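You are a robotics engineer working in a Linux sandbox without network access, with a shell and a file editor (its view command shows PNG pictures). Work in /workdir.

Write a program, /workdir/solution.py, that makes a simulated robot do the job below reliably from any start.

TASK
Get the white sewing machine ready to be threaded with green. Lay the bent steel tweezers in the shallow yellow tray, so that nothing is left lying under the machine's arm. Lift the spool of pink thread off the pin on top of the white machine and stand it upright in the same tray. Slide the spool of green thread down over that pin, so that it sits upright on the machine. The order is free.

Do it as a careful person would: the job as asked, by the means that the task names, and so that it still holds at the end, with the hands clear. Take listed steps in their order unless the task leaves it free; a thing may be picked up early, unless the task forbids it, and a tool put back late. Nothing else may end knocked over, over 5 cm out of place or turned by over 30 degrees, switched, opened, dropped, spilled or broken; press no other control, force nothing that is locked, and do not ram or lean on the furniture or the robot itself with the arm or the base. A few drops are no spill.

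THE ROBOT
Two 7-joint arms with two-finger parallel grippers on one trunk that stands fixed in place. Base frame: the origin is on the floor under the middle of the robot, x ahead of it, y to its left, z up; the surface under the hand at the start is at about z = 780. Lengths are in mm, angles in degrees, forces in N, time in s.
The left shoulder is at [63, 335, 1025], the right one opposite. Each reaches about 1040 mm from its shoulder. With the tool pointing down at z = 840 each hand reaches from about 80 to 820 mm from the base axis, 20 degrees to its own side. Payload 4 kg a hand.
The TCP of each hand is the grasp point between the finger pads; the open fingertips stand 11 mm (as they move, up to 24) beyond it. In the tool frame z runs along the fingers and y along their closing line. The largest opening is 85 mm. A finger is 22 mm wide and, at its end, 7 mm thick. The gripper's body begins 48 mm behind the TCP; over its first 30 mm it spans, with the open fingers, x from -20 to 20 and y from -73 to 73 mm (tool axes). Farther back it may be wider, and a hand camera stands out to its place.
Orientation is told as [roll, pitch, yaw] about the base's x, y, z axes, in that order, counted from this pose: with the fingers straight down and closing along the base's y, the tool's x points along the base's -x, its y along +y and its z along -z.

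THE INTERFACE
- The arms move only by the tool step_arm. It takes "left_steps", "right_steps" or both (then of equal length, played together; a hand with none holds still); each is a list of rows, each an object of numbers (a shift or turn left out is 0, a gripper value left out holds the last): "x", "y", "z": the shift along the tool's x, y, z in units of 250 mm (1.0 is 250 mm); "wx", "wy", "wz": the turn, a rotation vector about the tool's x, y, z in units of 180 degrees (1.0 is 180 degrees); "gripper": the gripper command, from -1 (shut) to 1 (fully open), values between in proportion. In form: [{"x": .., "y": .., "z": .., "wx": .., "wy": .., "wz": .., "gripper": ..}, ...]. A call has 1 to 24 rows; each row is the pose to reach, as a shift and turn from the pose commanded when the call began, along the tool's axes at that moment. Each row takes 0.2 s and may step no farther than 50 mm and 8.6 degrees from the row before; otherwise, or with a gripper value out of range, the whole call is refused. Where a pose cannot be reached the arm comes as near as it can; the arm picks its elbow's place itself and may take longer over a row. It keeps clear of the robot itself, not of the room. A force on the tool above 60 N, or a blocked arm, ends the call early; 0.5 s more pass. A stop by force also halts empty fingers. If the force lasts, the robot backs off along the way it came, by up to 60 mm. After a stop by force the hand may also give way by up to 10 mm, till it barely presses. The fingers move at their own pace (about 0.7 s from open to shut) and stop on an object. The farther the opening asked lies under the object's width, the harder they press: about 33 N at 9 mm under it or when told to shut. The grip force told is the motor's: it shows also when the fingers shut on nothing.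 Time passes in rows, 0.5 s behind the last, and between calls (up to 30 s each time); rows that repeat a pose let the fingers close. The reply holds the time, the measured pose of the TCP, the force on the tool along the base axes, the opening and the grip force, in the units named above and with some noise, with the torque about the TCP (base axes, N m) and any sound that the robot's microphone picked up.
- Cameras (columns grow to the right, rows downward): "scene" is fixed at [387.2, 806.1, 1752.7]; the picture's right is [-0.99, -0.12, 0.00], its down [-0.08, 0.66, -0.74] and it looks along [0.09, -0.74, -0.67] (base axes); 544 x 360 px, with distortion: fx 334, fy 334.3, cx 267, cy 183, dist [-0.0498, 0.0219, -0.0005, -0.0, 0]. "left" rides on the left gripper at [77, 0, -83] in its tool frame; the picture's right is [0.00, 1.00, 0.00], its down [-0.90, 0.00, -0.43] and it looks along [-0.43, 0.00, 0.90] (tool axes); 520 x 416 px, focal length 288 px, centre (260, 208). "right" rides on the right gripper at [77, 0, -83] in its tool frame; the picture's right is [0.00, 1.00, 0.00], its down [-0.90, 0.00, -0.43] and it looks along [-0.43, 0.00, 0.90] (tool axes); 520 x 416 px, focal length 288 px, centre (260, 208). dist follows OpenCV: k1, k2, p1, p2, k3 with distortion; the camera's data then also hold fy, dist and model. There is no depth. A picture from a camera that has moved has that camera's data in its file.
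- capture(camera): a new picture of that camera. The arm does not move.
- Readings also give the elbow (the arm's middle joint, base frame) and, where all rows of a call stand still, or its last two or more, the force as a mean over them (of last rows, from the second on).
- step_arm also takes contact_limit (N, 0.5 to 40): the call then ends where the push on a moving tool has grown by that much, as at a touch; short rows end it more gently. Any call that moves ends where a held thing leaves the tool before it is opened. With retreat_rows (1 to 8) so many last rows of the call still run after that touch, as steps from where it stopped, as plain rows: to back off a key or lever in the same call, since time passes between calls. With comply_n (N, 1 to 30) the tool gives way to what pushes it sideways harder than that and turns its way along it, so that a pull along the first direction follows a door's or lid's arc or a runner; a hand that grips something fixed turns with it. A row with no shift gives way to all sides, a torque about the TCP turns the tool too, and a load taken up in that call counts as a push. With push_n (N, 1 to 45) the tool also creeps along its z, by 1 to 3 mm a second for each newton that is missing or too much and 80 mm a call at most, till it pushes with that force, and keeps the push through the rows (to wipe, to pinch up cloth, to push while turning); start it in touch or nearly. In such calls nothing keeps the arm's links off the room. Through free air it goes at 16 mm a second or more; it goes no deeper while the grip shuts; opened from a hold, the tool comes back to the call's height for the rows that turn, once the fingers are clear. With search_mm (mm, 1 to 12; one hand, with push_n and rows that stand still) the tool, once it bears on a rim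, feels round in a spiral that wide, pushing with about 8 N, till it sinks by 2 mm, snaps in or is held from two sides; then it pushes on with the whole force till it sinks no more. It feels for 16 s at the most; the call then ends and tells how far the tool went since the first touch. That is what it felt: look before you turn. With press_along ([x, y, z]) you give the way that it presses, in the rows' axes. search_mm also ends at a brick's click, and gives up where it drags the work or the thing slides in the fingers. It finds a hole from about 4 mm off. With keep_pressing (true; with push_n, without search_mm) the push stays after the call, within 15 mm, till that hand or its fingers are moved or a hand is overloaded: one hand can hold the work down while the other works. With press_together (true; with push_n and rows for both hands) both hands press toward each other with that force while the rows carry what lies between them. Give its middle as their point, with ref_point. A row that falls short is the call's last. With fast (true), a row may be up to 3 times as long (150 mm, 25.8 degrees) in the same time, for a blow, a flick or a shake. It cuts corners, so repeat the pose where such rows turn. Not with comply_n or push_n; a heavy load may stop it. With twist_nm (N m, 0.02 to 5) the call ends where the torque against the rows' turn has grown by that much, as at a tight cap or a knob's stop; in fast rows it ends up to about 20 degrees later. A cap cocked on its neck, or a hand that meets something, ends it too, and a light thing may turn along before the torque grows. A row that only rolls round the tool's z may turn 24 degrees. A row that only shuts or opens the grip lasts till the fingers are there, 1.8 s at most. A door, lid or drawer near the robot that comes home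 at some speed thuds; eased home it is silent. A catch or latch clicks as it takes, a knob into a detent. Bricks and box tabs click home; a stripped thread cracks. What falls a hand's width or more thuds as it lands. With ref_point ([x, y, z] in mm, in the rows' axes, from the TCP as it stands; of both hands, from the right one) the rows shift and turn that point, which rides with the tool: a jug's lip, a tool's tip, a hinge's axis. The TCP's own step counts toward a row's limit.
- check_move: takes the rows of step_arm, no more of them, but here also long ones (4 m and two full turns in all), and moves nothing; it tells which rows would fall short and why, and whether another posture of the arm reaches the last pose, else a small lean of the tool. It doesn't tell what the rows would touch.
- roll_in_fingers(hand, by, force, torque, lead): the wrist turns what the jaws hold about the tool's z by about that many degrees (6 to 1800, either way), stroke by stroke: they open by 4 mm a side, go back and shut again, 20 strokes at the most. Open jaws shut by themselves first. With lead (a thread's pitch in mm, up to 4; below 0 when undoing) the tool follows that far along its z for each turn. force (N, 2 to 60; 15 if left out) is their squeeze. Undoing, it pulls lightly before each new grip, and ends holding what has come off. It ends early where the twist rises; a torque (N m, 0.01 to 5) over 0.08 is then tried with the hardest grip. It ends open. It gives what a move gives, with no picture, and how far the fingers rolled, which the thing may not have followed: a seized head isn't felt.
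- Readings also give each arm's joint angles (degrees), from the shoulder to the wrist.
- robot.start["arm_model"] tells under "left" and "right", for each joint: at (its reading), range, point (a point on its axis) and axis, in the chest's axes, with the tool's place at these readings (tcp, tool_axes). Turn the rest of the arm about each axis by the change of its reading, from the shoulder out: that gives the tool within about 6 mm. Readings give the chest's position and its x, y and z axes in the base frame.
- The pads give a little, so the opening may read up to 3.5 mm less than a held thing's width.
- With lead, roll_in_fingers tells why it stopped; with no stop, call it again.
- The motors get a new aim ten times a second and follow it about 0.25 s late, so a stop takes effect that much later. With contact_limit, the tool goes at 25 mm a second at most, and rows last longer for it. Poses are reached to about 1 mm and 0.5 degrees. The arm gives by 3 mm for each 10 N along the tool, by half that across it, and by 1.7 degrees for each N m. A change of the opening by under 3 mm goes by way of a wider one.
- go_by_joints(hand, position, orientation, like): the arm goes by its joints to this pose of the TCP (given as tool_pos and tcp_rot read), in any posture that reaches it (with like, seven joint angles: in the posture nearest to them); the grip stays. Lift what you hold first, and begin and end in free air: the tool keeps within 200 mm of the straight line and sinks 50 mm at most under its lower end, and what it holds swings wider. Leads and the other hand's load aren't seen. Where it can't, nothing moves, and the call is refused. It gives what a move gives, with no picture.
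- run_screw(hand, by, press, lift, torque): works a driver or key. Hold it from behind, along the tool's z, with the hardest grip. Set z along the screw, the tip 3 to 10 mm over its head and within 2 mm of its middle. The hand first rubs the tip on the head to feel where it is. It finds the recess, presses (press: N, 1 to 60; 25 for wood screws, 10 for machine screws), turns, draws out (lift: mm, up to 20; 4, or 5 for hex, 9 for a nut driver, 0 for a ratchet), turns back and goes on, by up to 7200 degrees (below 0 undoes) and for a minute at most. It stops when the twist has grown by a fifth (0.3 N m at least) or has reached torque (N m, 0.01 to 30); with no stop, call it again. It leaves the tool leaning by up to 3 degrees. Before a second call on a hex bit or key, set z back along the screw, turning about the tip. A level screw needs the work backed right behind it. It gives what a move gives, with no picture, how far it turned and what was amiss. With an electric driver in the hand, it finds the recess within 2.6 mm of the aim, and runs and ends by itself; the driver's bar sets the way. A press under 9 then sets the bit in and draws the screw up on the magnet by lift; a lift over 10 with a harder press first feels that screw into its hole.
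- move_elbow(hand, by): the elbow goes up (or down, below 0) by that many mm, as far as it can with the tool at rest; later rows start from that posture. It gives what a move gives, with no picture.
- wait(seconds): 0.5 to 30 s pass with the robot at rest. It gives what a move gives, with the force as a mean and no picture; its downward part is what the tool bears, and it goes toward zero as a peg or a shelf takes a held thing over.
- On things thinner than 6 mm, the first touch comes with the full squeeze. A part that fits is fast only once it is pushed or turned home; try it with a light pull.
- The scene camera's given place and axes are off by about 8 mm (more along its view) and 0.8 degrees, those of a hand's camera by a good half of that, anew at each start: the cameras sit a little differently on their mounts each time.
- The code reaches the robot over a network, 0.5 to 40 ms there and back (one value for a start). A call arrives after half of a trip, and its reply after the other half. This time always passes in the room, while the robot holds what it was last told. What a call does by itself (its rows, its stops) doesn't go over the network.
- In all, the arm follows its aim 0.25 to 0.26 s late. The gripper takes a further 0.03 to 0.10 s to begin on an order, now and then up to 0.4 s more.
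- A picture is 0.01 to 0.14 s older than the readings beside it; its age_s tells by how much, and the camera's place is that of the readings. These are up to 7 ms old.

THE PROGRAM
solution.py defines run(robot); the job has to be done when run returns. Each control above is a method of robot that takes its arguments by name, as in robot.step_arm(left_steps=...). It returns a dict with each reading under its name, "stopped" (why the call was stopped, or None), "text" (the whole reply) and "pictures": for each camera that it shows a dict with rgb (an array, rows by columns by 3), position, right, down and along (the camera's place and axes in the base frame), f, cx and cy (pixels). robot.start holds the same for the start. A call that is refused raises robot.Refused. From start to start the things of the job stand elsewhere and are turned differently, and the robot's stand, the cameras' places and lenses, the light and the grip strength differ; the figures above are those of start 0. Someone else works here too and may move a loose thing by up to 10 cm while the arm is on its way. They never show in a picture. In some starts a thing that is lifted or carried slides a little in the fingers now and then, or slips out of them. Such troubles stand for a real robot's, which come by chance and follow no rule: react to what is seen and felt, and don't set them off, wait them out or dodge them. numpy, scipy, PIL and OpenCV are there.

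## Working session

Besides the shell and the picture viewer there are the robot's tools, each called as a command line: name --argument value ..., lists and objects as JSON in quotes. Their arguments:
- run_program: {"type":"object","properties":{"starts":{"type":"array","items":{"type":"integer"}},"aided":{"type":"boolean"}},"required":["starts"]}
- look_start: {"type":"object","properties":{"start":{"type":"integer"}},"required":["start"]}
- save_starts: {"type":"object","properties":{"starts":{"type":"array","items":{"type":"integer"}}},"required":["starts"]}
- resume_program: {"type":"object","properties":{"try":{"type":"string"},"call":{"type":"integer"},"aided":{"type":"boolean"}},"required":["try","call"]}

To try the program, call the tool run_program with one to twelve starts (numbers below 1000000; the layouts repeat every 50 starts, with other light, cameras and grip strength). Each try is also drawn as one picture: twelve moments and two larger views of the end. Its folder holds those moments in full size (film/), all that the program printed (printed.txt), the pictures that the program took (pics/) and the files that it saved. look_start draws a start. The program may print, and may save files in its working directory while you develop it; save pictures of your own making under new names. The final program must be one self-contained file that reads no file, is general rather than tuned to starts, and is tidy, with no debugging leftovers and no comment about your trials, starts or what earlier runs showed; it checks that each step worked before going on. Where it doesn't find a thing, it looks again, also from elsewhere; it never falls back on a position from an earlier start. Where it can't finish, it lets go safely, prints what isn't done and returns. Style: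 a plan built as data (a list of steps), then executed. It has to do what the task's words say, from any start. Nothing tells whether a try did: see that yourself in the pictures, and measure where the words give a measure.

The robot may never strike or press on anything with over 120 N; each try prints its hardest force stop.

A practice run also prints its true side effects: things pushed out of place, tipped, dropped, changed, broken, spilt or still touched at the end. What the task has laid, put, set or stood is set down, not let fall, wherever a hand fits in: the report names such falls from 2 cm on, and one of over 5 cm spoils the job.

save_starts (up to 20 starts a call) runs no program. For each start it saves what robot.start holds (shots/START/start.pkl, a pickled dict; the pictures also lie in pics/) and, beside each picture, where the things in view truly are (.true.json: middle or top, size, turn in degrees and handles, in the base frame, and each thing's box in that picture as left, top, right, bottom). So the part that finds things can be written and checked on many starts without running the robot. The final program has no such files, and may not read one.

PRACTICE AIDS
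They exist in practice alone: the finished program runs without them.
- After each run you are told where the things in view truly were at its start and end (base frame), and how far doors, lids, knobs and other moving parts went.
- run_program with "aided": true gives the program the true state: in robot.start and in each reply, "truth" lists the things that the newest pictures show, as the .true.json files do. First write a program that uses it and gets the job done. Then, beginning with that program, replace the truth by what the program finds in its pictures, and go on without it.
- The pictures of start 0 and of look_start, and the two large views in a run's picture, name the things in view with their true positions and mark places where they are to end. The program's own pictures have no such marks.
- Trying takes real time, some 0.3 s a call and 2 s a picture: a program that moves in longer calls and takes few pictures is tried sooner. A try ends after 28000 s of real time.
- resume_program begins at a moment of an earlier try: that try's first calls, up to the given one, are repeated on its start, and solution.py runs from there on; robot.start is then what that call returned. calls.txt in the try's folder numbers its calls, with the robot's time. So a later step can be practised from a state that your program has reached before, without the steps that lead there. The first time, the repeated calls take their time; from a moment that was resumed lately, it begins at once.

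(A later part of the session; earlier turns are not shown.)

View /workdir/pics/z.png

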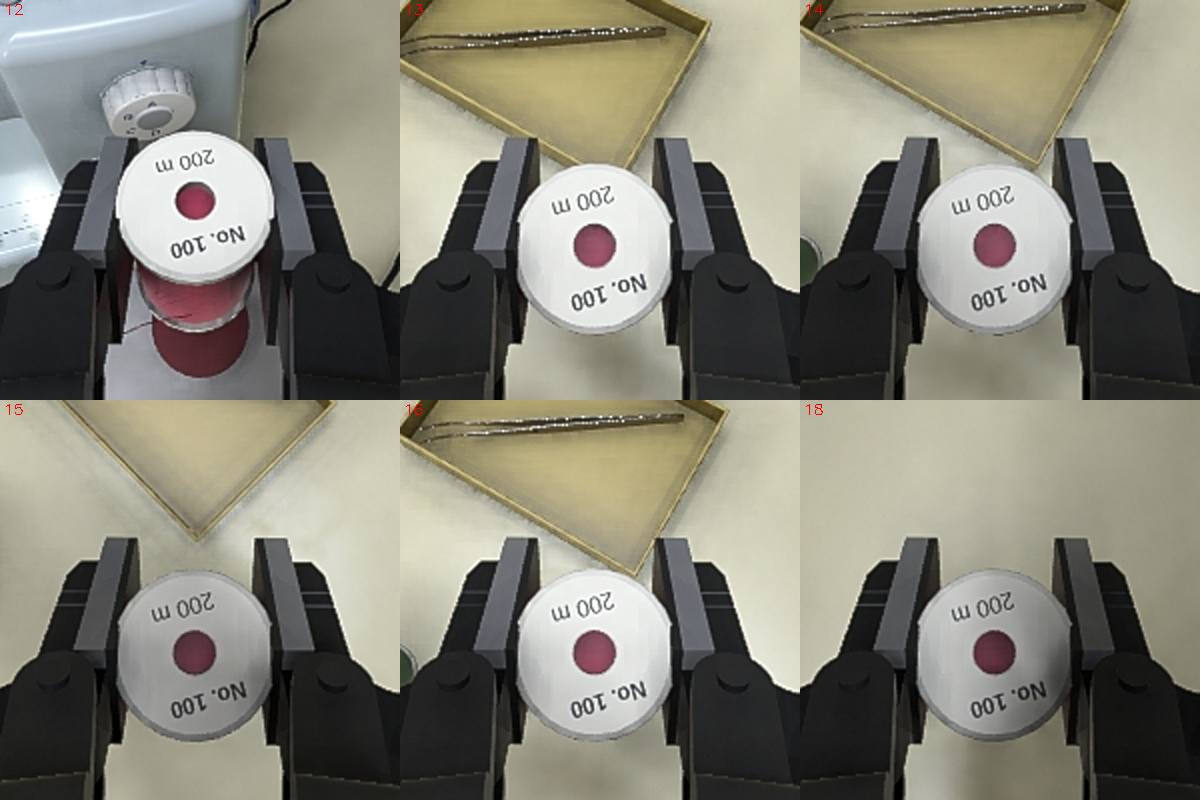

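```bash
cd /workdir && wc -l dev/*.py && cat dev/a_head.py
```

```text
   176 dev/a_head.py
   212 dev/b_arm.py
   168 dev/c_see.py
   248 dev/d_find.py
    14 dev/e1.py
    16 dev/e2.py
    68 dev/e3.py
    68 dev/e4.py
    18 dev/e5.py
    86 dev/e6.py
   647 dev/e_job.py
     8 dev/go0.py
    40 dev/kin.py
    58 dev/lib0.py
    22 dev/r1.py
    22 dev/r2.py
    72 dev/x_log.py
     6 dev/x_res.py
    14 dev/x_stage.py
  1963 total
"""Get the white sewing machine ready to be threaded with green.

The right arm does the work and finds everything with its own camera; the left arm stands aside.
Lengths are in mm, angles in degrees, places in the base frame unless a name says otherwise.
"""
import contextlib
import copy
import functools
import itertools
import warnings
from collections import namedtuple

import cv2
import numpy as np
from scipy.spatial.transform import Rotation as Rot

UP = np.array([0.0, 0.0, 1.0])
TOOL_AT_ZERO = np.diag([-1.0, 1.0, -1.0])
CAMERA_IN_TOOL = np.array([77.0, 0.0, -83.0])
CAMERA_TILT = 25.5

# Sizes of the things and the heights of what they rest on.
TABLE, BED, PIN_FOOT, PIN_LENGTH = 780.0, 859.0, 1071.0, 47.0
SPOOL_HEIGHT, SPOOL_RADIUS = 43.0, 14.0
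SPOOLS = {"pink spool": "pink", "green spool": "green"}
TWEEZERS_LENGTH = 128.0
THINNEST = {"tweezers": 0.7, "pink spool": 20, "green spool": 20}     # under these openings the fingers are empty
TRAY_FLOOR, TRAY_RIM = 782.0, 798.0
TRAY_OUTER, TRAY_INNER = np.array([65.0, 45.0]), np.array([61.0, 41.0])

# The machine as rounded boxes (low corner, high corner, rounding); origin under the pin, x to its back.
MACHINE = [
    ([-120, -64, 700], [10, 272, BED], 12),     # bed
    ([-96, -62, 700], [30, 58, 1069], 16),      # pillar
    ([-63, 0, 985], [20, 272, 1063], 8),        # arm
    ([-56, 138, 935], [20, 272, 1063], 8),      # head
    ([-32, 186, 850], [8, 216, 950], 2),        # needle and presser foot
    ([-118, -32, 880], [-80, 26, 1040], 10),    # dials and reverse lever
    ([-75, -85, 960], [5, -50, 1040], 10),      # handwheel
    ([-54, -2, 1060], [-38, 36, 1088], 3),      # bobbin winder
    ([-62, 125, 1055], [10, 215, 1082], 5),     # tension dial and thread guides
]
BOBBIN_MARK = np.array([-55.0, 204.5, 0.0])     # the red spot under the bobbin's cover
# What stands round it: the second machine, the wall with its shelf, the pedal, the iron and the small wares.
SURROUNDINGS = [
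    ([90, -70, 700], [330, 340, 1125], 10),
    ([130, -2000, 0], [900, 2000, 2500], 0),
    ([-240, -275, 700], [-100, -175, 815], 5),
    ([-330, -2000, 700], [330, -380, 930], 10),
    ([-60, 300, 700], [330, 2000, 870], 10),
]
# Where the loose end of the pink thread, hanging from its spool, could catch on the machine.
THREAD_END = 170.0
SNAG_ZONE = [([-120, -85, 700], [30, 272, PIN_FOOT + THREAD_END], 10)]
# The part of the table where loose things are looked for.
WORK_AREA = [([-506, -380, 0], [80, 600, 2000], 0)]
# The table top and the robot's own uprights, in the base frame.
FIXTURES = [
    ([-2000, -2000, 0], [2000, 2000, TABLE], 0),
    ([-300, -110, 0], [-20, 110, 2000], 50),
    ([0, -395, 0], [125, -270, 950], 55),
]
LEFT_SHOULDER = [([0, 270, 0], [125, 395, 1120], 55)]
UNEXPLORED = [([150, -2000, 0], [2000, 2000, 1130], 0)]


class Failure(Exception):
    """A step that could not be done."""


# ---------------------------------------------------------------- geometry

def heading(yaw):
    return np.array([np.cos(np.radians(yaw)), np.sin(np.radians(yaw)), 0.0])


def yaw_of(direction):
    return float(np.degrees(np.arctan2(direction[1], direction[0])))


def unit(vector):
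    return vector / np.linalg.norm(vector, axis=-1, keepdims=True)


def about_z(yaw):
    return np.column_stack([heading(yaw), heading(yaw + 90), UP])


def at_height(point, z):
    return np.array([point[0], point[1], z], float)


def wrapped(angle, period=360):
    return (angle + period / 2) % period - period / 2


def aim(yaw, dip):
    """Tool axes for fingers that point along yaw, dip under the horizon, close level and have the camera on top."""
    cos, sin = np.cos(np.radians(dip)), np.sin(np.radians(dip))
    x, z = heading(yaw) * sin + UP * cos, heading(yaw) * cos - UP * sin
    return np.column_stack([x, np.cross(z, x), z])


def viewpoint(target, yaw, dip, distance):
    """The tool pose whose camera sees target along yaw, dip under the horizon, a little above the picture's middle."""
    rot = aim(yaw, dip - CAMERA_TILT + 7)
    return target - aim(yaw, dip)[:, 2] * distance - rot @ CAMERA_IN_TOOL, rot


def apart(poses, others):
    """How unlike two lists of poses are; a degree counts as 3 mm."""
    return max(np.linalg.norm(pos - other) + 3 * np.degrees(Rot.from_matrix(rot.T @ turned).magnitude())
               for (pos, rot), (other, turned) in zip(poses, others))


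def fingertip_reach(gap):
    """How far the fingertips stand beyond the TCP; they swing forward as they shut."""
    return np.sqrt(57.5 ** 2 - (gap / 2 - 5.5) ** 2) - 33


def block(*spans, n=3):
    return list(itertools.product(*[np.linspace(a, b, n) for a, b in spans]))


@functools.lru_cache
def hand_points(gap):
    """Points on the outside of the hand, in the tool frame."""
    tip, points = fingertip_reach(gap), []
    for side in (1, -1):
        points += [(x, side * y, z) for x in (-11, 11) for y in (gap / 2, gap / 2 + 7)
                   for z in np.linspace(tip, tip - 37, 7)]
        points += [(x, side * ((gap / 2 + 32) * (1 - t) + 68 * t), (tip - 51) * (1 - t) - 78 * t)
                   for x in (-13.5, 13.5) for t in np.linspace(0, 1, 6)]
        points += block((-13.5, 13.5), (side * 30, side * 62), (-80, -90), n=2)
        points += block((-20, 20), (side * 13, side * (gap / 2 + 14)), (tip - 44, -80))
    points += block((-35, -63), (-17, 17), (-77, -120), n=2)
    points += [(-63, y, z) for y in np.linspace(-17, 17, 5) for z in (-77, -84, -91, -100)]
    points += block((40, 85), (-45, 45), (-135, -165))
    points += [(x, y, z) for y in (-14, 14) for x, z in ((63, -90), (89, -78), (101, -104), (75, -116))]
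    points += [(45 * np.cos(a), 45 * np.sin(a), z) for z in (-100, -140, -180) for a in np.arange(12) * np.pi / 6]
    return np.array(points, float)


def placed_boxes(boxes, origin=(0, 0, 0), yaw=0):
    return [(np.array(origin, float), about_z(yaw), np.add(low, r), np.subtract(high, r), r) for low, high, r in boxes]


def clearance(boxes, points):
    """Distance from each point to the nearest box, below zero inside one."""
    nearest = np.full(points.shape[:-1], np.inf)
    for origin, axes, low, high, rounding in boxes:
        local = (points - origin) @ axes
        out = np.maximum(low - local, local - high)
        distance = np.linalg.norm(np.maximum(out, 0), axis=-1) + np.minimum(out.max(-1), 0) - rounding
        nearest = np.minimum(nearest, distance)
    return nearest


def least_clearance(boxes, points, enough):
    """The least distance between any point and any box, or enough if it is more."""
    low, high = points.reshape(-1, 3).min(axis=0), points.reshape(-1, 3).max(axis=0)
    near = [box for box in boxes if clearance([box], (low + high) / 2) < np.linalg.norm(high - low) / 2 + enough]
    return min(enough, clearance(near, points).min())


def hidden(boxes, eye, points):
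    """Whether a box stands between the eye and each point."""
    blocked = np.zeros(points.shape[:-1], bool)
    for origin, axes, low, high, rounding in boxes:
        start, way = (eye - origin) @ axes, (points - eye) @ axes + 1e-9
        one, other = (low - rounding - start) / way, (high + rounding - start) / way
        enter, leave = np.minimum(one, other).max(-1), np.maximum(one, other).min(-1)
        blocked |= (enter < leave) & (enter < 1) & (leave > 0)
    return blocked
```

```bash
cd /workdir && cat dev/e_job.py | head -420
```

```text
# ---------------------------------------------------------------- what the robot knows

class Survey:
    """The right arm with its camera, and what it has seen so far."""
    OVERVIEW = np.array([385.0, -150.0, 1300.0])
    # Where to look on the table, from the pin.
    TABLE_SPOTS = [(-380, 100), (-380, 350), (-220, 250), (-220, 80), (-380, -120), (-200, 450), (-250, -200)]
    BED_SPOT = (-45, 150)

    def __init__(self, robot):
        self.robot = robot
        self.arm = Arm(robot, "right", self.obstacles)
        self.fixtures, self.machine = placed_boxes(FIXTURES + LEFT_SHOULDER), placed_boxes(UNEXPLORED)
        self.mounts = []
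        self.pin, self.facing = None, 0.0
        self.things = {}                    # by name, where each loose thing was last seen
        self.held, self.hold = None, None   # the name of what is in the hand, and its place in the tool frame
        self.fallen = set()                 # what has slipped from the fingers and has not been set down since

    @property
    def fixed(self):
        return self.fixtures + self.machine

    def loose(self, *without):
        return [box for name, thing in self.things.items() if name not in (*without, self.held) for box in thing.boxes()]

    def obstacles(self):
        snags = placed_boxes(SNAG_ZONE, at_height(self.pin, 0), self.facing) if self.held == "pink spool" else []
        return self.fixed + self.loose() + snags

    def from_pin(self, x, y, z):
        return at_height(self.pin, z) + about_z(self.facing) @ [x, y, 0]

    def set_machine(self, pin):
        self.pin = at_height(pin, PIN_FOOT)
        self.machine = placed_boxes(MACHINE + SURROUNDINGS, at_height(pin, 0), self.facing)

    def rests(self, points, level, slack=0):
        """Whether a thing can rest at these points on this level."""
        points = points * [1, 1, 0] + UP * level
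        area = placed_boxes(WORK_AREA, at_height(self.pin, 0), self.facing)
        return ((clearance(area, points) < slack) & (clearance(self.fixed, points - 15 * UP) < -8)
                & (clearance(self.fixed, points + 8 * UP) > 0))

    def level_under(self, point):
        """The height of the surface on which a thing at this point lies, or would land."""
        if "tray" in self.things and self.things["tray"].inside(point) > 0:
            return TRAY_FLOOR
        return next((level for level in (PIN_FOOT, BED) if point[2] >= level and self.rests(point, level)), TABLE)

    def room(self, poses, gap, without=None):
        """The least room round the hand along the poses. The table and the bed count only where it would scrape them."""
        hand = hand_points(gap)
        points = np.array([pos + hand @ rot.T for pos, rot in poses])
        steps = [np.linspace(a, b, int(np.abs(b - a).max() / 15) + 2) for a, b in zip(points, points[1:])]
        points, (table, *fixtures), (bed, *machine) = np.concatenate([points, *steps]), self.fixtures, self.machine
        if clearance([table, bed], points).min() < 2.5:
            return 0
        return max(0, least_clearance(fixtures + machine + self.loose(without), points, 30))

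    @property
    def holds_spool_top_up(self):
        """Whether a spool is so in the fingers that it is upright when they point a little downward."""
        return self.held in SPOOLS and self.hold.axis @ aim(0, 40)[2] > np.cos(np.radians(38))

    def take(self, name, hold):
        self.held, self.hold = name, hold
        self.arm.load = list(hold.points()) if name else []

    def check_hold(self):
        """Fail if the fingers have lost what they held, and note about where it fell."""
        if self.held and self.arm.gap < THINNEST[self.held]:
            name, thing = self.held, self.hold.moved(*self.arm.measured())
            self.things[name] = thing._replace(middle=at_height(thing.middle, self.level_under(thing.middle) + 4))
            self.fallen.add(name)
            self.take(None, None)
            raise Failure(f"the fingers lost the {name}")

    def picture(self):
        """A new picture with the hand and its load left out. It also tells how a held spool sits."""
        self.arm.rest()
        self.check_hold()
        view = View(self.robot.capture(camera="right")["pictures"]["right"], self.arm.gap, np.zeros(4))
        if len(self.mounts) < 3 and view.gap > 50:
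            self.mounts += [mount for mount in [find_mount(view)] if mount is not None]
        view.set_mount(np.median(self.mounts or [np.zeros(4)], axis=0))
        if self.holds_spool_top_up:
            self.take(self.held, find_held_spool(view) or self.hold)
        if self.held:
            view.hide(view.from_tool(np.vstack([self.hold.points() + [0, side, 0] for side in (-2, 2)])))
        view.hide_hand()
        return view

    def note(self, name, thing, rough):
        """Keep where a thing was seen, unless a rough sight merely confirms what is known."""
        if not (rough and name in self.things and np.linalg.norm(thing.middle - self.things[name].middle) < 25):
            self.things[name] = thing

    def look(self, tweezers_near=None):
        """Note the tray and the spools in a new picture, and the tweezers if a point is given; the names of those seen."""
        view, seen = self.picture(), {}
        tray = find_tray(view, self.things.get("tray"), self.rests)
        if tray:
            seen["tray"] = tray
        for name in SPOOLS.keys() - {self.held}:
            for spool in find_spools(view, SPOOLS[name], (TABLE, BED, PIN_FOOT), functools.partial(self.rests, slack=25))[:1]:
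                seen[name] = spool
        for name, thing in seen.items():
            self.note(name, thing, rough=np.linalg.norm(thing.middle - view.position) > 330)
        return set(seen) | ({"tweezers"} if tweezers_near is not None and self.spot_tweezers(view, tweezers_near) else set())

    def spot_tweezers(self, view, near):
        around = at_height(near, self.level_under(near))
        clarity, tweezers = find_tweezers(view, around, 150, self.rests, self.fixed + self.loose("tweezers"))
        if clarity < 0.45:
            return False
        tweezers = fit_ends(view, tweezers, self.fixed + self.loose("tweezers", "tray"))
        inside = self.things["tray"].inside(tweezers.points())
        if inside.min() < -4 < inside.max():    # they lean on the rim, so they are nearer to the camera than they seem
            toward = view.position - tweezers.middle
            tweezers = tweezers._replace(middle=tweezers.middle + toward * 8 / toward[2] - 8 * UP)
        self.note("tweezers", tweezers, rough=clarity < 0.62)
        return True

    def face(self, target, yaw, dip, distance):
        """Bring the camera to about this view of the target; False if there is no way."""
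        options, obstacles, hand = [], self.obstacles(), np.vstack([hand_points(85), *self.arm.load])
        for turn, lean in itertools.product(range(-180, 180, 15), (0, -8, -16)):
            pos, rot = viewpoint(target, self.facing + yaw + turn, dip + lean, distance)
            blocked = hidden(self.machine, pos + rot @ CAMERA_IN_TOOL, target + 10 * UP)
            if not blocked and clearance(obstacles, pos + hand @ rot.T).min() > 20:
                options.append((abs(turn) * 0.3 + abs(lean), [(pos, rot)]))
        arrived = self.arm.travel(options) is not None
        self.check_hold()
        if arrived and not self.held and self.arm.gap < 80:
            self.arm.grip(85)
        return arrived

    def sees(self, name, target, turn, far=False):
        """Look at a place in the way that suits the thing and the surface there."""
        level = self.level_under(target)
        if level >= BED:
            view = turn / 6, 45, 240
        elif name == "tweezers":    # steel glares from straight above, but only from there do the tray's walls hide nothing
            view = 75 + turn, 85 - abs(turn) / 4 if level == TRAY_FLOOR else 60, 260
        else:
            view = 75 + turn, 52, 430 if far else 260
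        return self.face(target, *view) and name in self.look(target if name == "tweezers" else None)

    def locate(self, name):
        """Get a close, fresh look at a thing: where it was last, and failing that all over the machine and the table."""
        table = [self.from_pin(x, y, TABLE) for x, y in self.TABLE_SPOTS]
        bed, top = self.from_pin(*self.BED_SPOT, BED), self.from_pin(0, 0, PIN_FOOT + 10)
        tray = [self.things["tray"].middle] if "tray" in self.things else []
        places = {"tweezers": [bed] + tray + table, "tray": table}.get(name, table + [bed, top])
        for turn in (0, -50, 50):
            if name in self.things and self.sees(name, self.things[name].middle, turn):
                return self.things[name]
            for place in places:
                if self.sees(name, place, turn, far=True) and (place is bed or self.sees(name, self.things[name].middle, turn)):
                    return self.things[name]
        raise Failure(f"there is no sight of the {name}")

    def pin_spool(self, view):
        """The pink spool at the height of the machine's pin, within the arm's reach."""
        spools = find_spools(view, "pink", [PIN_FOOT], lambda point, level: np.linalg.norm(point[:2]) < 1250)
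        return next((spool for spool in spools if spool.upright), None)

    def find_machine(self):
        """Find the white machine by the pink spool on its pin: from afar first, then from close by."""
        for yaw, dip, side in ((0, 22, 0), (-20, 28, 0), (20, 28, 0), (10, 15, -150), (-10, 35, 100)):
            if self.arm.travel([(0, [(self.OVERVIEW + [0, side, 0], aim(yaw, dip))])]):
                spool = self.pin_spool(self.picture())
                if spool:
                    break
        else:
            raise Failure("there is no sight of a pink spool on a machine")
        self.set_machine(spool.middle)
        for yaw, dip in ((12, 43), (0, 36), (25, 38)):
            if self.face(self.from_pin(-95, 85, 1050), yaw, dip, 270):
                view = self.picture()
                spool = self.pin_spool(view)
                facing = spool and find_facing(view, spool.middle)
                if facing is not None:
                    self.facing, self.things["pink spool"] = facing, spool
                    self.set_machine(spool.middle)
                    return
        raise Failure("the machine does not show clearly from close by")

    def on_pin(self, spool):
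        return spool.upright and np.linalg.norm(spool.middle - self.pin - UP * SPOOL_HEIGHT / 2) < 8


# ---------------------------------------------------------------- what the robot does

class Job(Survey):
    """The actions and the checks that the plan is made of. An option is a cost and a list of tool poses."""
    LEFT_PARKING = np.array([300.0, 620.0, 1250.0])
    TWEEZERS_DIPS = (90, 60, 40, 25)
    SPOOL_DIPS = (30, 26, 23)   # flatter reaches farther; under the last the hand would meet the table

    def __init__(self, robot):
        super().__init__(robot)
        self.left = Arm(robot, "left", lambda: placed_boxes(FIXTURES[:2]))
        self.pin_dip = self.SPOOL_DIPS[0]

    # ---- moves that all actions share

    def approach(self, plan, target=None):
        """Go to the first pose of plan()'s best option and look from there; plan anew while things are not as expected."""
        for attempt in range(4):
            chosen = self.arm.travel(plan())
            self.check_hold()
            if not chosen:
                raise Failure("there is no clear way to the " + (target or "place"))
            seen = self.look(self.things[target].middle if target == "tweezers" else None)
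            if target and target not in seen and attempt == 0:
                self.locate(target)
                continue
            option = min(plan(), key=lambda option: apart(option[1], chosen[1]), default=None)
            if option and apart(option[1], chosen[1]) < 20:
                return option
        raise Failure("things keep moving")

    def advance(self, *poses):
        """Go gently through the poses; where something is in the way, go back and fail."""
        passed = [(self.arm.pos, self.arm.rot)]
        for pose in poses:
            if not self.arm.line(*pose, contact_limit=8):
                self.withdraw(*passed[::-1])
                raise Failure("something is in the way")
            passed.append(pose)

    def withdraw(self, *poses):
        for pose in poses:
            self.arm.line(*pose, stride=15)
        self.check_hold()

    def above(self, height):
        return self.arm.pos + UP * height, self.arm.rot

    def lower(self, pos, rot=None, force=2):
        """Go down till the hand or its load touches, at most 8 mm past a pose; how high above that pose it ends."""
        self.arm.line(pos - 8 * UP, rot, stride=3, contact_limit=force)
        return self.arm.pos[2] - pos[2]

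    def shut_on(self, name, thing, *way_back):
        opening = self.arm.gap
        self.arm.grip(0)
        if self.arm.gap < THINNEST[name]:
            self.arm.grip(opening)
            self.withdraw(*way_back)
            raise Failure(f"the fingers missed the {name}")
        self.take(name, thing.relative_to(*self.arm.measured()))

    def release(self, gap):
        """Open the fingers and note where the thing has been left."""
        self.things[self.held] = self.hold.moved(*self.arm.measured())
        self.fallen.discard(self.held)
        self.take(None, None)
        self.arm.grip(gap)

    # ---- the tweezers

    def laying_cost(self, dip):
        """How awkward it would be to reach into the tray with tweezers that were taken at this slope of the fingers."""
        options = self.tweezers_placings(self.tray_lines(), Tweezers(np.array([-10, 0, 20]), aim(0, dip)[0]))
        return next((options[index][0] / 2 for index, _ in self.arm.postures(options)), 100)

    def reach_for_tweezers(self, spot, yaw, dip, gap):
        """Poses that bring the pads' lowest edge down toward a spot, and the room on that way."""
        rot = aim(yaw, dip)
        touch = spot - rot @ [-11 * (dip < 90), 0, fingertip_reach(gap)]
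        down = [(touch + 14 * UP, rot), (touch + 6 * UP, rot)]
        room = self.room(down, gap, "tweezers") and min(self.room(down, opening, "tweezers") for opening in (gap, 0))
        for steeper in (0, 12, 24) if room > 3 else ():
            poses = [(touch - rot[:, 2] * 110 + 5 * UP, aim(yaw, dip + steeper)), *down]
            if self.room(poses[:2], gap, "tweezers") > 3:
                yield steeper - min(room, 15) * 2, poses

    def tweezers_grasps(self, laying_costs):
        """From above where there is room. Under the machine's arm from the front: shutting swings them into line."""
        tweezers, options = self.things["tweezers"], []
        level = self.level_under(tweezers.middle)
        ways = [(tweezers.yaw + turn, dip) for turn in (0, 180) for dip in self.TWEEZERS_DIPS]
        ways += [(self.facing + turn, 25) for turn in range(-40, 41, 5) if level == BED]
        for (yaw, dip), offset in itertools.product(ways, (0, 12, -12, 25, -25, 38, -38)):
            skew = wrapped(tweezers.yaw - yaw, 180)
            gap, pinch = 26 + abs(skew) * 0.48, at_height(tweezers.middle, level) + heading(yaw + skew) * offset
            in_line = Tweezers(pinch - heading(yaw) * offset + 4 * UP, heading(yaw))
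            cost = abs(skew) * 0.3 + (90 - dip) * 0.3 + abs(offset) * 0.7 + laying_costs[dip]
            if abs(skew) < 66:      # slanted pads reach down only with their corners, which must get past the pinch
                reaches = self.reach_for_tweezers(pinch + heading(yaw) * 8 * (dip < 90), yaw, dip, gap)
                options += [(cost + more, poses, gap, in_line) for more, poses in reaches]
        return options

    def tweezers_drags(self):
        """Ways to hook the shut fingers over the tweezers and draw them back, best toward the open."""
        tweezers, options = self.things["tweezers"], []
        level, walls = self.level_under(tweezers.middle), self.machine + self.loose("tweezers")
        ways = itertools.product((90, -90), (0, 30, -30), (25, 30, 45), tweezers.along(0, 40, -40), (10, 2))
        for side, skew, dip, spot, past in ways:
            yaw = tweezers.yaw + side + skew
            hook, back = at_height(spot, level) + heading(yaw) * past, -heading(yaw) * 45
            if self.rests(hook + back * 1.3, level) and self.level_under(hook + back + UP) == level:
                gain = np.diff(clearance(walls[level == BED:], np.array([hook, hook + back]) + 10 * UP))[0]
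                for cost, poses in self.reach_for_tweezers(hook, yaw, dip, 0):
                    poses.append((poses[-1][0] + back, poses[-1][1]))
                    if self.room(poses[-2:], 0, "tweezers") > 3:
                        options.append((cost - gain - 5 * past + abs(skew) * 0.3, poses))
        return options

    def draw_tweezers_out(self):
        _, (standoff, hover, (work, _), (back, _)) = self.approach(self.tweezers_drags, "tweezers")
        self.arm.grip(0)
        self.advance(hover)
        self.lower(work - 6 * UP, force=3)
        self.arm.line(self.arm.pos + back - work, stride=5, contact_limit=10)
        self.withdraw(self.above(14), standoff)
        self.locate("tweezers")

    def pick_tweezers(self):
        plan = functools.partial(self.tweezers_grasps, {dip: self.laying_cost(dip) for dip in self.TWEEZERS_DIPS})
        if not self.arm.postures(plan()):
            self.draw_tweezers_out()
        _, (standoff, hover, (work, _)), gap, in_line = self.approach(plan, "tweezers")
        self.arm.grip(gap)
        self.advance(hover)
        if self.lower(work - 6 * UP, force=3) > 6:
            self.withdraw(hover, standoff)
            raise Failure("the fingers did not get down beside the tweezers")
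        self.arm.line(*self.above((fingertip_reach(gap) - fingertip_reach(11)) * self.arm.rot[2, 2]))
        self.shut_on("tweezers", in_line, hover, standoff)
        self.withdraw(hover, standoff)

    def tweezers_placings(self, lines, hold):
        """One end goes down first and slides into its corner, which leaves the most room for the other."""
        level_dip, options = np.degrees(np.arctan2(*hold.axis[[0, 2]])), []
        spools = self.loose("tweezers", "tray")
        for (middle, yaw), end, pitch in itertools.product(lines, (1, -1), (2, 5, 15, 25)):
            def pose(forward, height, pitch):
                rot = aim(yaw, level_dip + end * pitch)
                lead = rot @ hold.along(end * TWEEZERS_LENGTH / 2)[0]
                return middle + heading(yaw) * end * forward + UP * (4 + height) - lead, rot

            steep = max(pitch, 10)
            poses = [pose(59, 30, steep), pose(59, 6, steep), pose(67, 6, steep), pose(66, 4, pitch)]
            poses.insert(0, (poses[0][0] - poses[0][1][:, 2] * 115, poses[0][1]))
            beside = clearance(spools, Tweezers(middle + 8 * UP, heading(yaw)).points()).min() - 2
            room = min(self.room(poses, 18, "tweezers"), beside)
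            if room > 2:
                options.append((pitch * 5 - min(room, 25), poses))
        return options

    def lay_tweezers(self, lines, target):
        _, (_, hover, *way) = self.approach(lambda: self.tweezers_placings(lines(), self.hold), target)
        self.advance(hover)
        all(self.arm.line(*pose, stride=4, contact_limit=5) for pose in way)
        laid = way[-1][0] - 4 * UP, way[-1][1]
        if self.lower(*laid, force=1.5) > 8:
            self.lower(*laid, force=8)
        self.release(18)
        self.withdraw(self.above(60))

    # ---- the spools

    def spool_grips(self, spool, dips):
        """Costs and tool poses. Those that do not leave it top up in the fingers serve to get it to a better place."""
        if not spool.lying:
            for dip, yaw in itertools.product(dips, range(-40, 50, 10) if self.on_pin(spool) else range(-180, 180, 10)):
                rot = aim(self.facing + yaw, dip)
                yield abs(dip - dips[0]) * 3, spool.middle + 7.5 * UP - rot[:, 2] * 6, rot
            return
        ways = [(0, 0, dip + 90, 3) for dip in dips] + [(0, turn, dips[0] + 90, 3) for turn in (-15, 15)]
        ways += [(150, turn + skew, dip, 3) for turn in range(0, 360, 90) for skew in (0, -15, 15) for dip in (85, 65, 45, 30)]
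        ways += [(180, turn, dip, 19) for turn in (90, 270) for dip in (90, 60)]     # by its ends, over the tray's rim
        for cost, turn, dip, height in ways:
            rot, tip = aim(spool.yaw + turn, dip), fingertip_reach(28)
            pos = spool.middle - rot[:, 2] * (tip - 11) + spool.axis * 8 * (dip > 90)
            pos[2] = spool.middle[2] - SPOOL_RADIUS + height - min((rot @ [x, 0, tip])[2] for x in (-11, 11))
            yield cost + abs(wrapped(turn, 90)) + abs(dip - dips[0] - 90) * 0.3, pos, rot

    def spool_grasps(self, name):
        spool, options = self.things[name], []
        dips = self.SPOOL_DIPS if name == "pink spool" else (self.pin_dip, self.pin_dip + 3)
        for cost, pos, rot in self.spool_grips(spool, dips):
            poses = [(pos - rot[:, 2] * (100 if spool.lying else 80) + 25 * UP, rot), (pos, rot), (pos + 60 * UP, rot)]
            width = 2 * SPOOL_RADIUS + 17 * abs(rot[:, 1] @ spool.axis)
            for play in (18, 10):
                room = self.room(poses, round(width + play), name)
                if room > 2:
                    options.append((cost - min(room, 30) + (18 - play) * 2, poses, width + play))
                    break
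        return options

    def pick_spool(self, name):
        _, (standoff, work, lifted), gap = self.approach(lambda: self.spool_grasps(name), name)
        spool = self.things[name]
        on_pin = self.on_pin(spool)
        self.arm.grip(gap)
        self.advance(work)
        self.shut_on(name, spool, standoff)
        if on_pin:
            self.picture()
            self.pin_dip = round(np.degrees(np.arcsin(-work[1][2, 2])))
            if np.linalg.norm((self.held_ends()[1] - spool.middle)[:2]) < 5:     # in the fingers it shows best
                self.set_machine(self.held_ends()[1])
        if not self.arm.line(*lifted, stride=6, contact_limit=15):
            self.check_hold()
            self.lower(work[0], force=4)
            self.release(gap)
            self.withdraw(standoff)
            raise Failure(f"the {name} is stuck")
        if on_pin:
            self.leave_pin()
        if not self.holds_spool_top_up:
            raise Failure(f"the {name} has to be laid down and taken anew")
```

```bash
cd /workdir && sed -n 420,650p dev/e_job.py
```

```text
    def leave_pin(self):
        """Lift the held spool clear of the pin, however it has slid in the fingers, and draw back."""
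        self.picture()
        missing = PIN_FOOT + PIN_LENGTH + 12 - self.held_ends()[0][2]
        self.withdraw(self.above(max(missing, 0)))
        back, rise = -heading(self.facing), UP * (THREAD_END - PIN_LENGTH)
        # The thread's loose end lies on the machine. It is drawn off slowly and upward, so that it catches on nothing.
        for shift in (rise + 40 * back, 190 * back) if self.held == "pink spool" else (60 * back,):
            self.arm.line(self.arm.pos + shift, stride=8)
        self.check_hold()

    def held_ends(self):
        """The foot and the top of the held spool."""
        return self.hold.moved(*self.arm.measured()).along(-SPOOL_HEIGHT / 2, SPOOL_HEIGHT / 2)

    def spool_pose(self, foot, yaw, lean):
        """The tool pose in which the held spool stands on a spot, upright but for the lean."""
        rot = aim(yaw, np.degrees(np.arctan2(-self.hold.axis[2], self.hold.axis[0])) + lean)
        return foot - rot @ self.hold.along(-SPOOL_HEIGHT / 2)[0], rot

    def spool_placings(self, spots):
        options = []
        for (cost, spot), yaw in itertools.product(spots, range(-180, 180, 15)):
            for lean in (0, 4, 8, 13, 18):
                pos, rot = self.spool_pose(spot, yaw, lean)
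                poses = [(pos - rot[:, 2] * 115 + 30 * UP, rot), (pos + 35 * UP, rot), (pos, rot)]
                room = self.room(poses[2:], 38) and self.room(poses, 38)
                if room > 3:
                    options.append((cost + lean * 1.5 - min(room, 15), poses))
                    break
        return options

    def spool_layings(self):
        """Ways to lay the held spool on the open table, best crosswise, where the hand can come from either end."""
        axis, options = self.hold.axis, []
        dip = 70 if abs(axis[1]) > 0.7 else np.degrees(np.arctan2(axis[0], axis[2])) % 180
        for (cost, spot), yaw in itertools.product(self.table_spots(), range(0, 360, 30)):
            rot = aim(self.facing + yaw, dip)
            pos = spot + SPOOL_RADIUS * UP - rot @ self.hold.middle
            pos[2] = max(pos[2], TABLE + 3 - (hand_points(28) @ rot[2]).min())
            poses = [(pos + 110 * UP, rot), (pos + 35 * UP, rot), (pos, rot)]
            if self.room(poses, 54) > 3:
                options.append((cost + 40 * abs(rot @ axis @ heading(self.facing)), poses))
        return options

    def set_spool_down(self, plan, target=None):
        _, (_, hover, (standing, _)) = self.approach(plan, target)
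        self.advance(hover)
        self.lower(standing)
        self.release(self.arm.gap + 11)
        self.withdraw(self.above(70))

    def pin_placings(self):
        options = []
        for yaw, lean in itertools.product(range(-40, 50, 10), (0, -1.5, -3)):
            pos, rot = self.spool_pose(self.pin, self.facing + yaw, lean)
            over = pos + UP * (PIN_LENGTH + 9)
            poses = [(over - heading(self.facing + yaw) * 60, rot), (over, rot), (pos, rot)]
            room = self.room(poses, 46)
            if room > 2:
                options.append((abs(lean) * 8 - min(room, 10), poses))
        return options

    def seated(self):
        self.picture()
        return self.held_ends()[1][2] < PIN_FOOT + SPOOL_HEIGHT + 7

    def slide_onto_pin(self):
        """Lower the held spool over the pin, feeling for it if need be; the fingers open only once it is down."""
        for _ in range(3):
            _, (_, over, (down, _)) = self.approach(self.pin_placings)
            self.advance(over)
            self.arm.trim()
            self.lower(down, force=3)
            downward = (-self.arm.rot[2]).tolist()
            seated = self.seated()
            for rows, feel in ((2, dict(push_n=6, search_mm=6)), (12, dict(push_n=16, comply_n=4))):
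                if not seated:
                    self.arm.step([{}] * rows, press_along=downward, **feel)
                    self.arm.pos, self.arm.rot = self.arm.measured()
                    seated = self.seated()
            if seated:
                self.release(46)
                self.withdraw((self.arm.pos - self.arm.rot[:, 2] * 80 + 20 * UP, self.arm.rot))
                return
            self.withdraw((at_height(self.arm.pos, over[0][2]), self.arm.rot))
            self.leave_pin()
        raise Failure("the spool does not go over the pin")

    # ---- where things can be put

    def tray_lines(self):
        tray = self.things["tray"]
        return [(tray.middle, yaw) for yaw in tray.diagonals()]

    def tray_spots(self):
        """On either side of the tweezers the spots with the most room for a spool."""
        tray = self.things["tray"]
        tweezers = self.things.get("tweezers")
        if not tweezers or tray.inside(tweezers.middle) < 0:
            tweezers = Tweezers(tray.middle, heading(tray.diagonals()[0]))
        spots = tray.middle + np.array([(x, y, 0) for x in range(-44, 45, 4) for y in range(-24, 25, 4)]) @ about_z(tray.yaw).T
        beside = (spots - tweezers.middle) @ np.cross(UP, tweezers.axis)
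        rooms = [np.minimum(tray.inside(spots), beside * side - 5) - SPOOL_RADIUS for side in (1, -1)]
        return [(-2 * room[k], spots[k]) for room in rooms for k in np.argsort(-room)[:3] if room[k] > 2]

    def table_spots(self):
        """The spots on the open table that are farthest from everything."""
        spots = np.array([self.from_pin(x, y, TABLE) for x in (-400, -340, -280) for y in range(-60, 241, 60)])
        room = clearance(self.machine + self.loose(), spots + 10 * UP)
        return [(-0.1 * room[k], spots[k]) for k in np.argsort(-room)[:3]]

    def free_hand(self):
        """Set what the hand still holds down on the open table or, if there is no way there, on what lies below."""
        def lay_tweezers():
            self.lay_tweezers(lambda: [(spot, yaw) for _, spot in self.table_spots() for yaw in range(0, 360, 45)], None)

        def stand_spool():
            self.set_spool_down(lambda: self.spool_placings(self.table_spots()))

        def lay_spool():
            self.set_spool_down(self.spool_layings)

        def lower_here():
            self.lower(at_height(self.arm.pos, TABLE), force=3)
            self.release(self.arm.gap + 14)
            self.withdraw(self.above(60))

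        ways = [stand_spool, lay_spool] if self.holds_spool_top_up else [lay_spool if self.held in SPOOLS else lay_tweezers]
        for way in ways + [lower_here]:
            if self.held:
                with contextlib.suppress(Failure):
                    way()

    # ---- the steps of the plan, and their checks

    def park_left(self):
        if not self.left.travel([(0, [(self.LEFT_PARKING, aim(-10, 60))])]):
            raise Failure("the left arm finds no way")
        links = self.left.kinematics.link_points(self.left.reading("joint angles"))[0, 2::3]
        self.fixtures += placed_boxes([(point - 70, point + 70, 70) for point in [*links, self.LEFT_PARKING]])

    def left_is_parked(self):
        return np.linalg.norm(self.left.pos - self.LEFT_PARKING) < 20

    def find_things(self):
        if "pink spool" not in self.things:
            self.find_machine()
        for name in ("tray", "green spool"):
            if name not in self.things:
                self.locate(name)

    def things_are_found(self):
        return {"pink spool", "tray", "green spool"} <= self.things.keys()

    def lay_tweezers_in_tray(self):
        self.lay_tweezers(self.tray_lines, "tray")

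    def tweezers_lie_in_tray(self):
        tweezers = self.locate("tweezers")
        return self.things["tray"].inside(tweezers.points()).min() > -5 and "tweezers" not in self.fallen

    def stand_spool_in_tray(self):
        self.set_spool_down(lambda: self.spool_placings(self.tray_spots()), "tray")

    def pink_stands_in_tray(self):
        spool = self.locate("pink spool")
        return spool.upright and self.things["tray"].inside(spool.middle) > 8 and "pink spool" not in self.fallen

    def pick_green(self):
        if self.on_pin(self.things["pink spool"]):
            raise Failure("the pink spool is still on the pin")
        self.pick_spool("green spool")

    def green_sits_on_pin(self):
        return self.on_pin(self.locate("green spool")) and "green spool" not in self.fallen

    def clear_hands(self):
        self.arm.travel([(abs(side), [(self.OVERVIEW + [0, side, 0], aim(0, 22))]) for side in (0, 100, -100)])


# ---------------------------------------------------------------- the plan

Step = namedtuple("Step", "goal actions is_done")

PREPARATION = [
    Step("stand the left arm aside", [Job.park_left], Job.left_is_parked),
    Step("find the machine, the tray and the spools", [Job.find_things], Job.things_are_found),
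]
PLAN = [
    Step("lay the tweezers in the tray", [Job.pick_tweezers, Job.lay_tweezers_in_tray], Job.tweezers_lie_in_tray),
    Step("stand the pink spool in the tray", [lambda job: job.pick_spool("pink spool"), Job.stand_spool_in_tray],
         Job.pink_stands_in_tray),
    Step("slide the green spool over the pin", [Job.pick_green, Job.slide_onto_pin], Job.green_sits_on_pin),
]
ATTEMPTS, ROUNDS = 5, 3


def carry_out(job, step):
    """Act till the step's check holds. Whether it holds at last, and whether anything had to be done for it."""
    for attempt in range(ATTEMPTS + 1):
        try:
            if step.is_done(job):
                return True, attempt > 0
        except Failure as failure:
            print(f"Cannot {step.goal}: {failure}.")
            break
        try:
            for action in step.actions if attempt < ATTEMPTS else []:
                action(job)
        except (Failure, job.robot.Refused) as failure:
            print(f"Trying to {step.goal}: {failure}.")
            job.free_hand()
    return False, True


def run(robot):
    job, undone = Job(robot), PLAN
    if all(carry_out(job, step)[0] for step in PREPARATION):
        # A later step may upset an earlier one, so the plan is gone through till nothing is left to do.
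        for _ in range(ROUNDS):
            results = [carry_out(job, step) for step in PLAN]
            undone = [step for step, (done, _) in zip(PLAN, results) if not done]
            if not any(acted for _, acted in results):
                break
    job.clear_hands()
    print("Not done: " + "; ".join(step.goal for step in undone) + "." if undone else "The job is done.")
```

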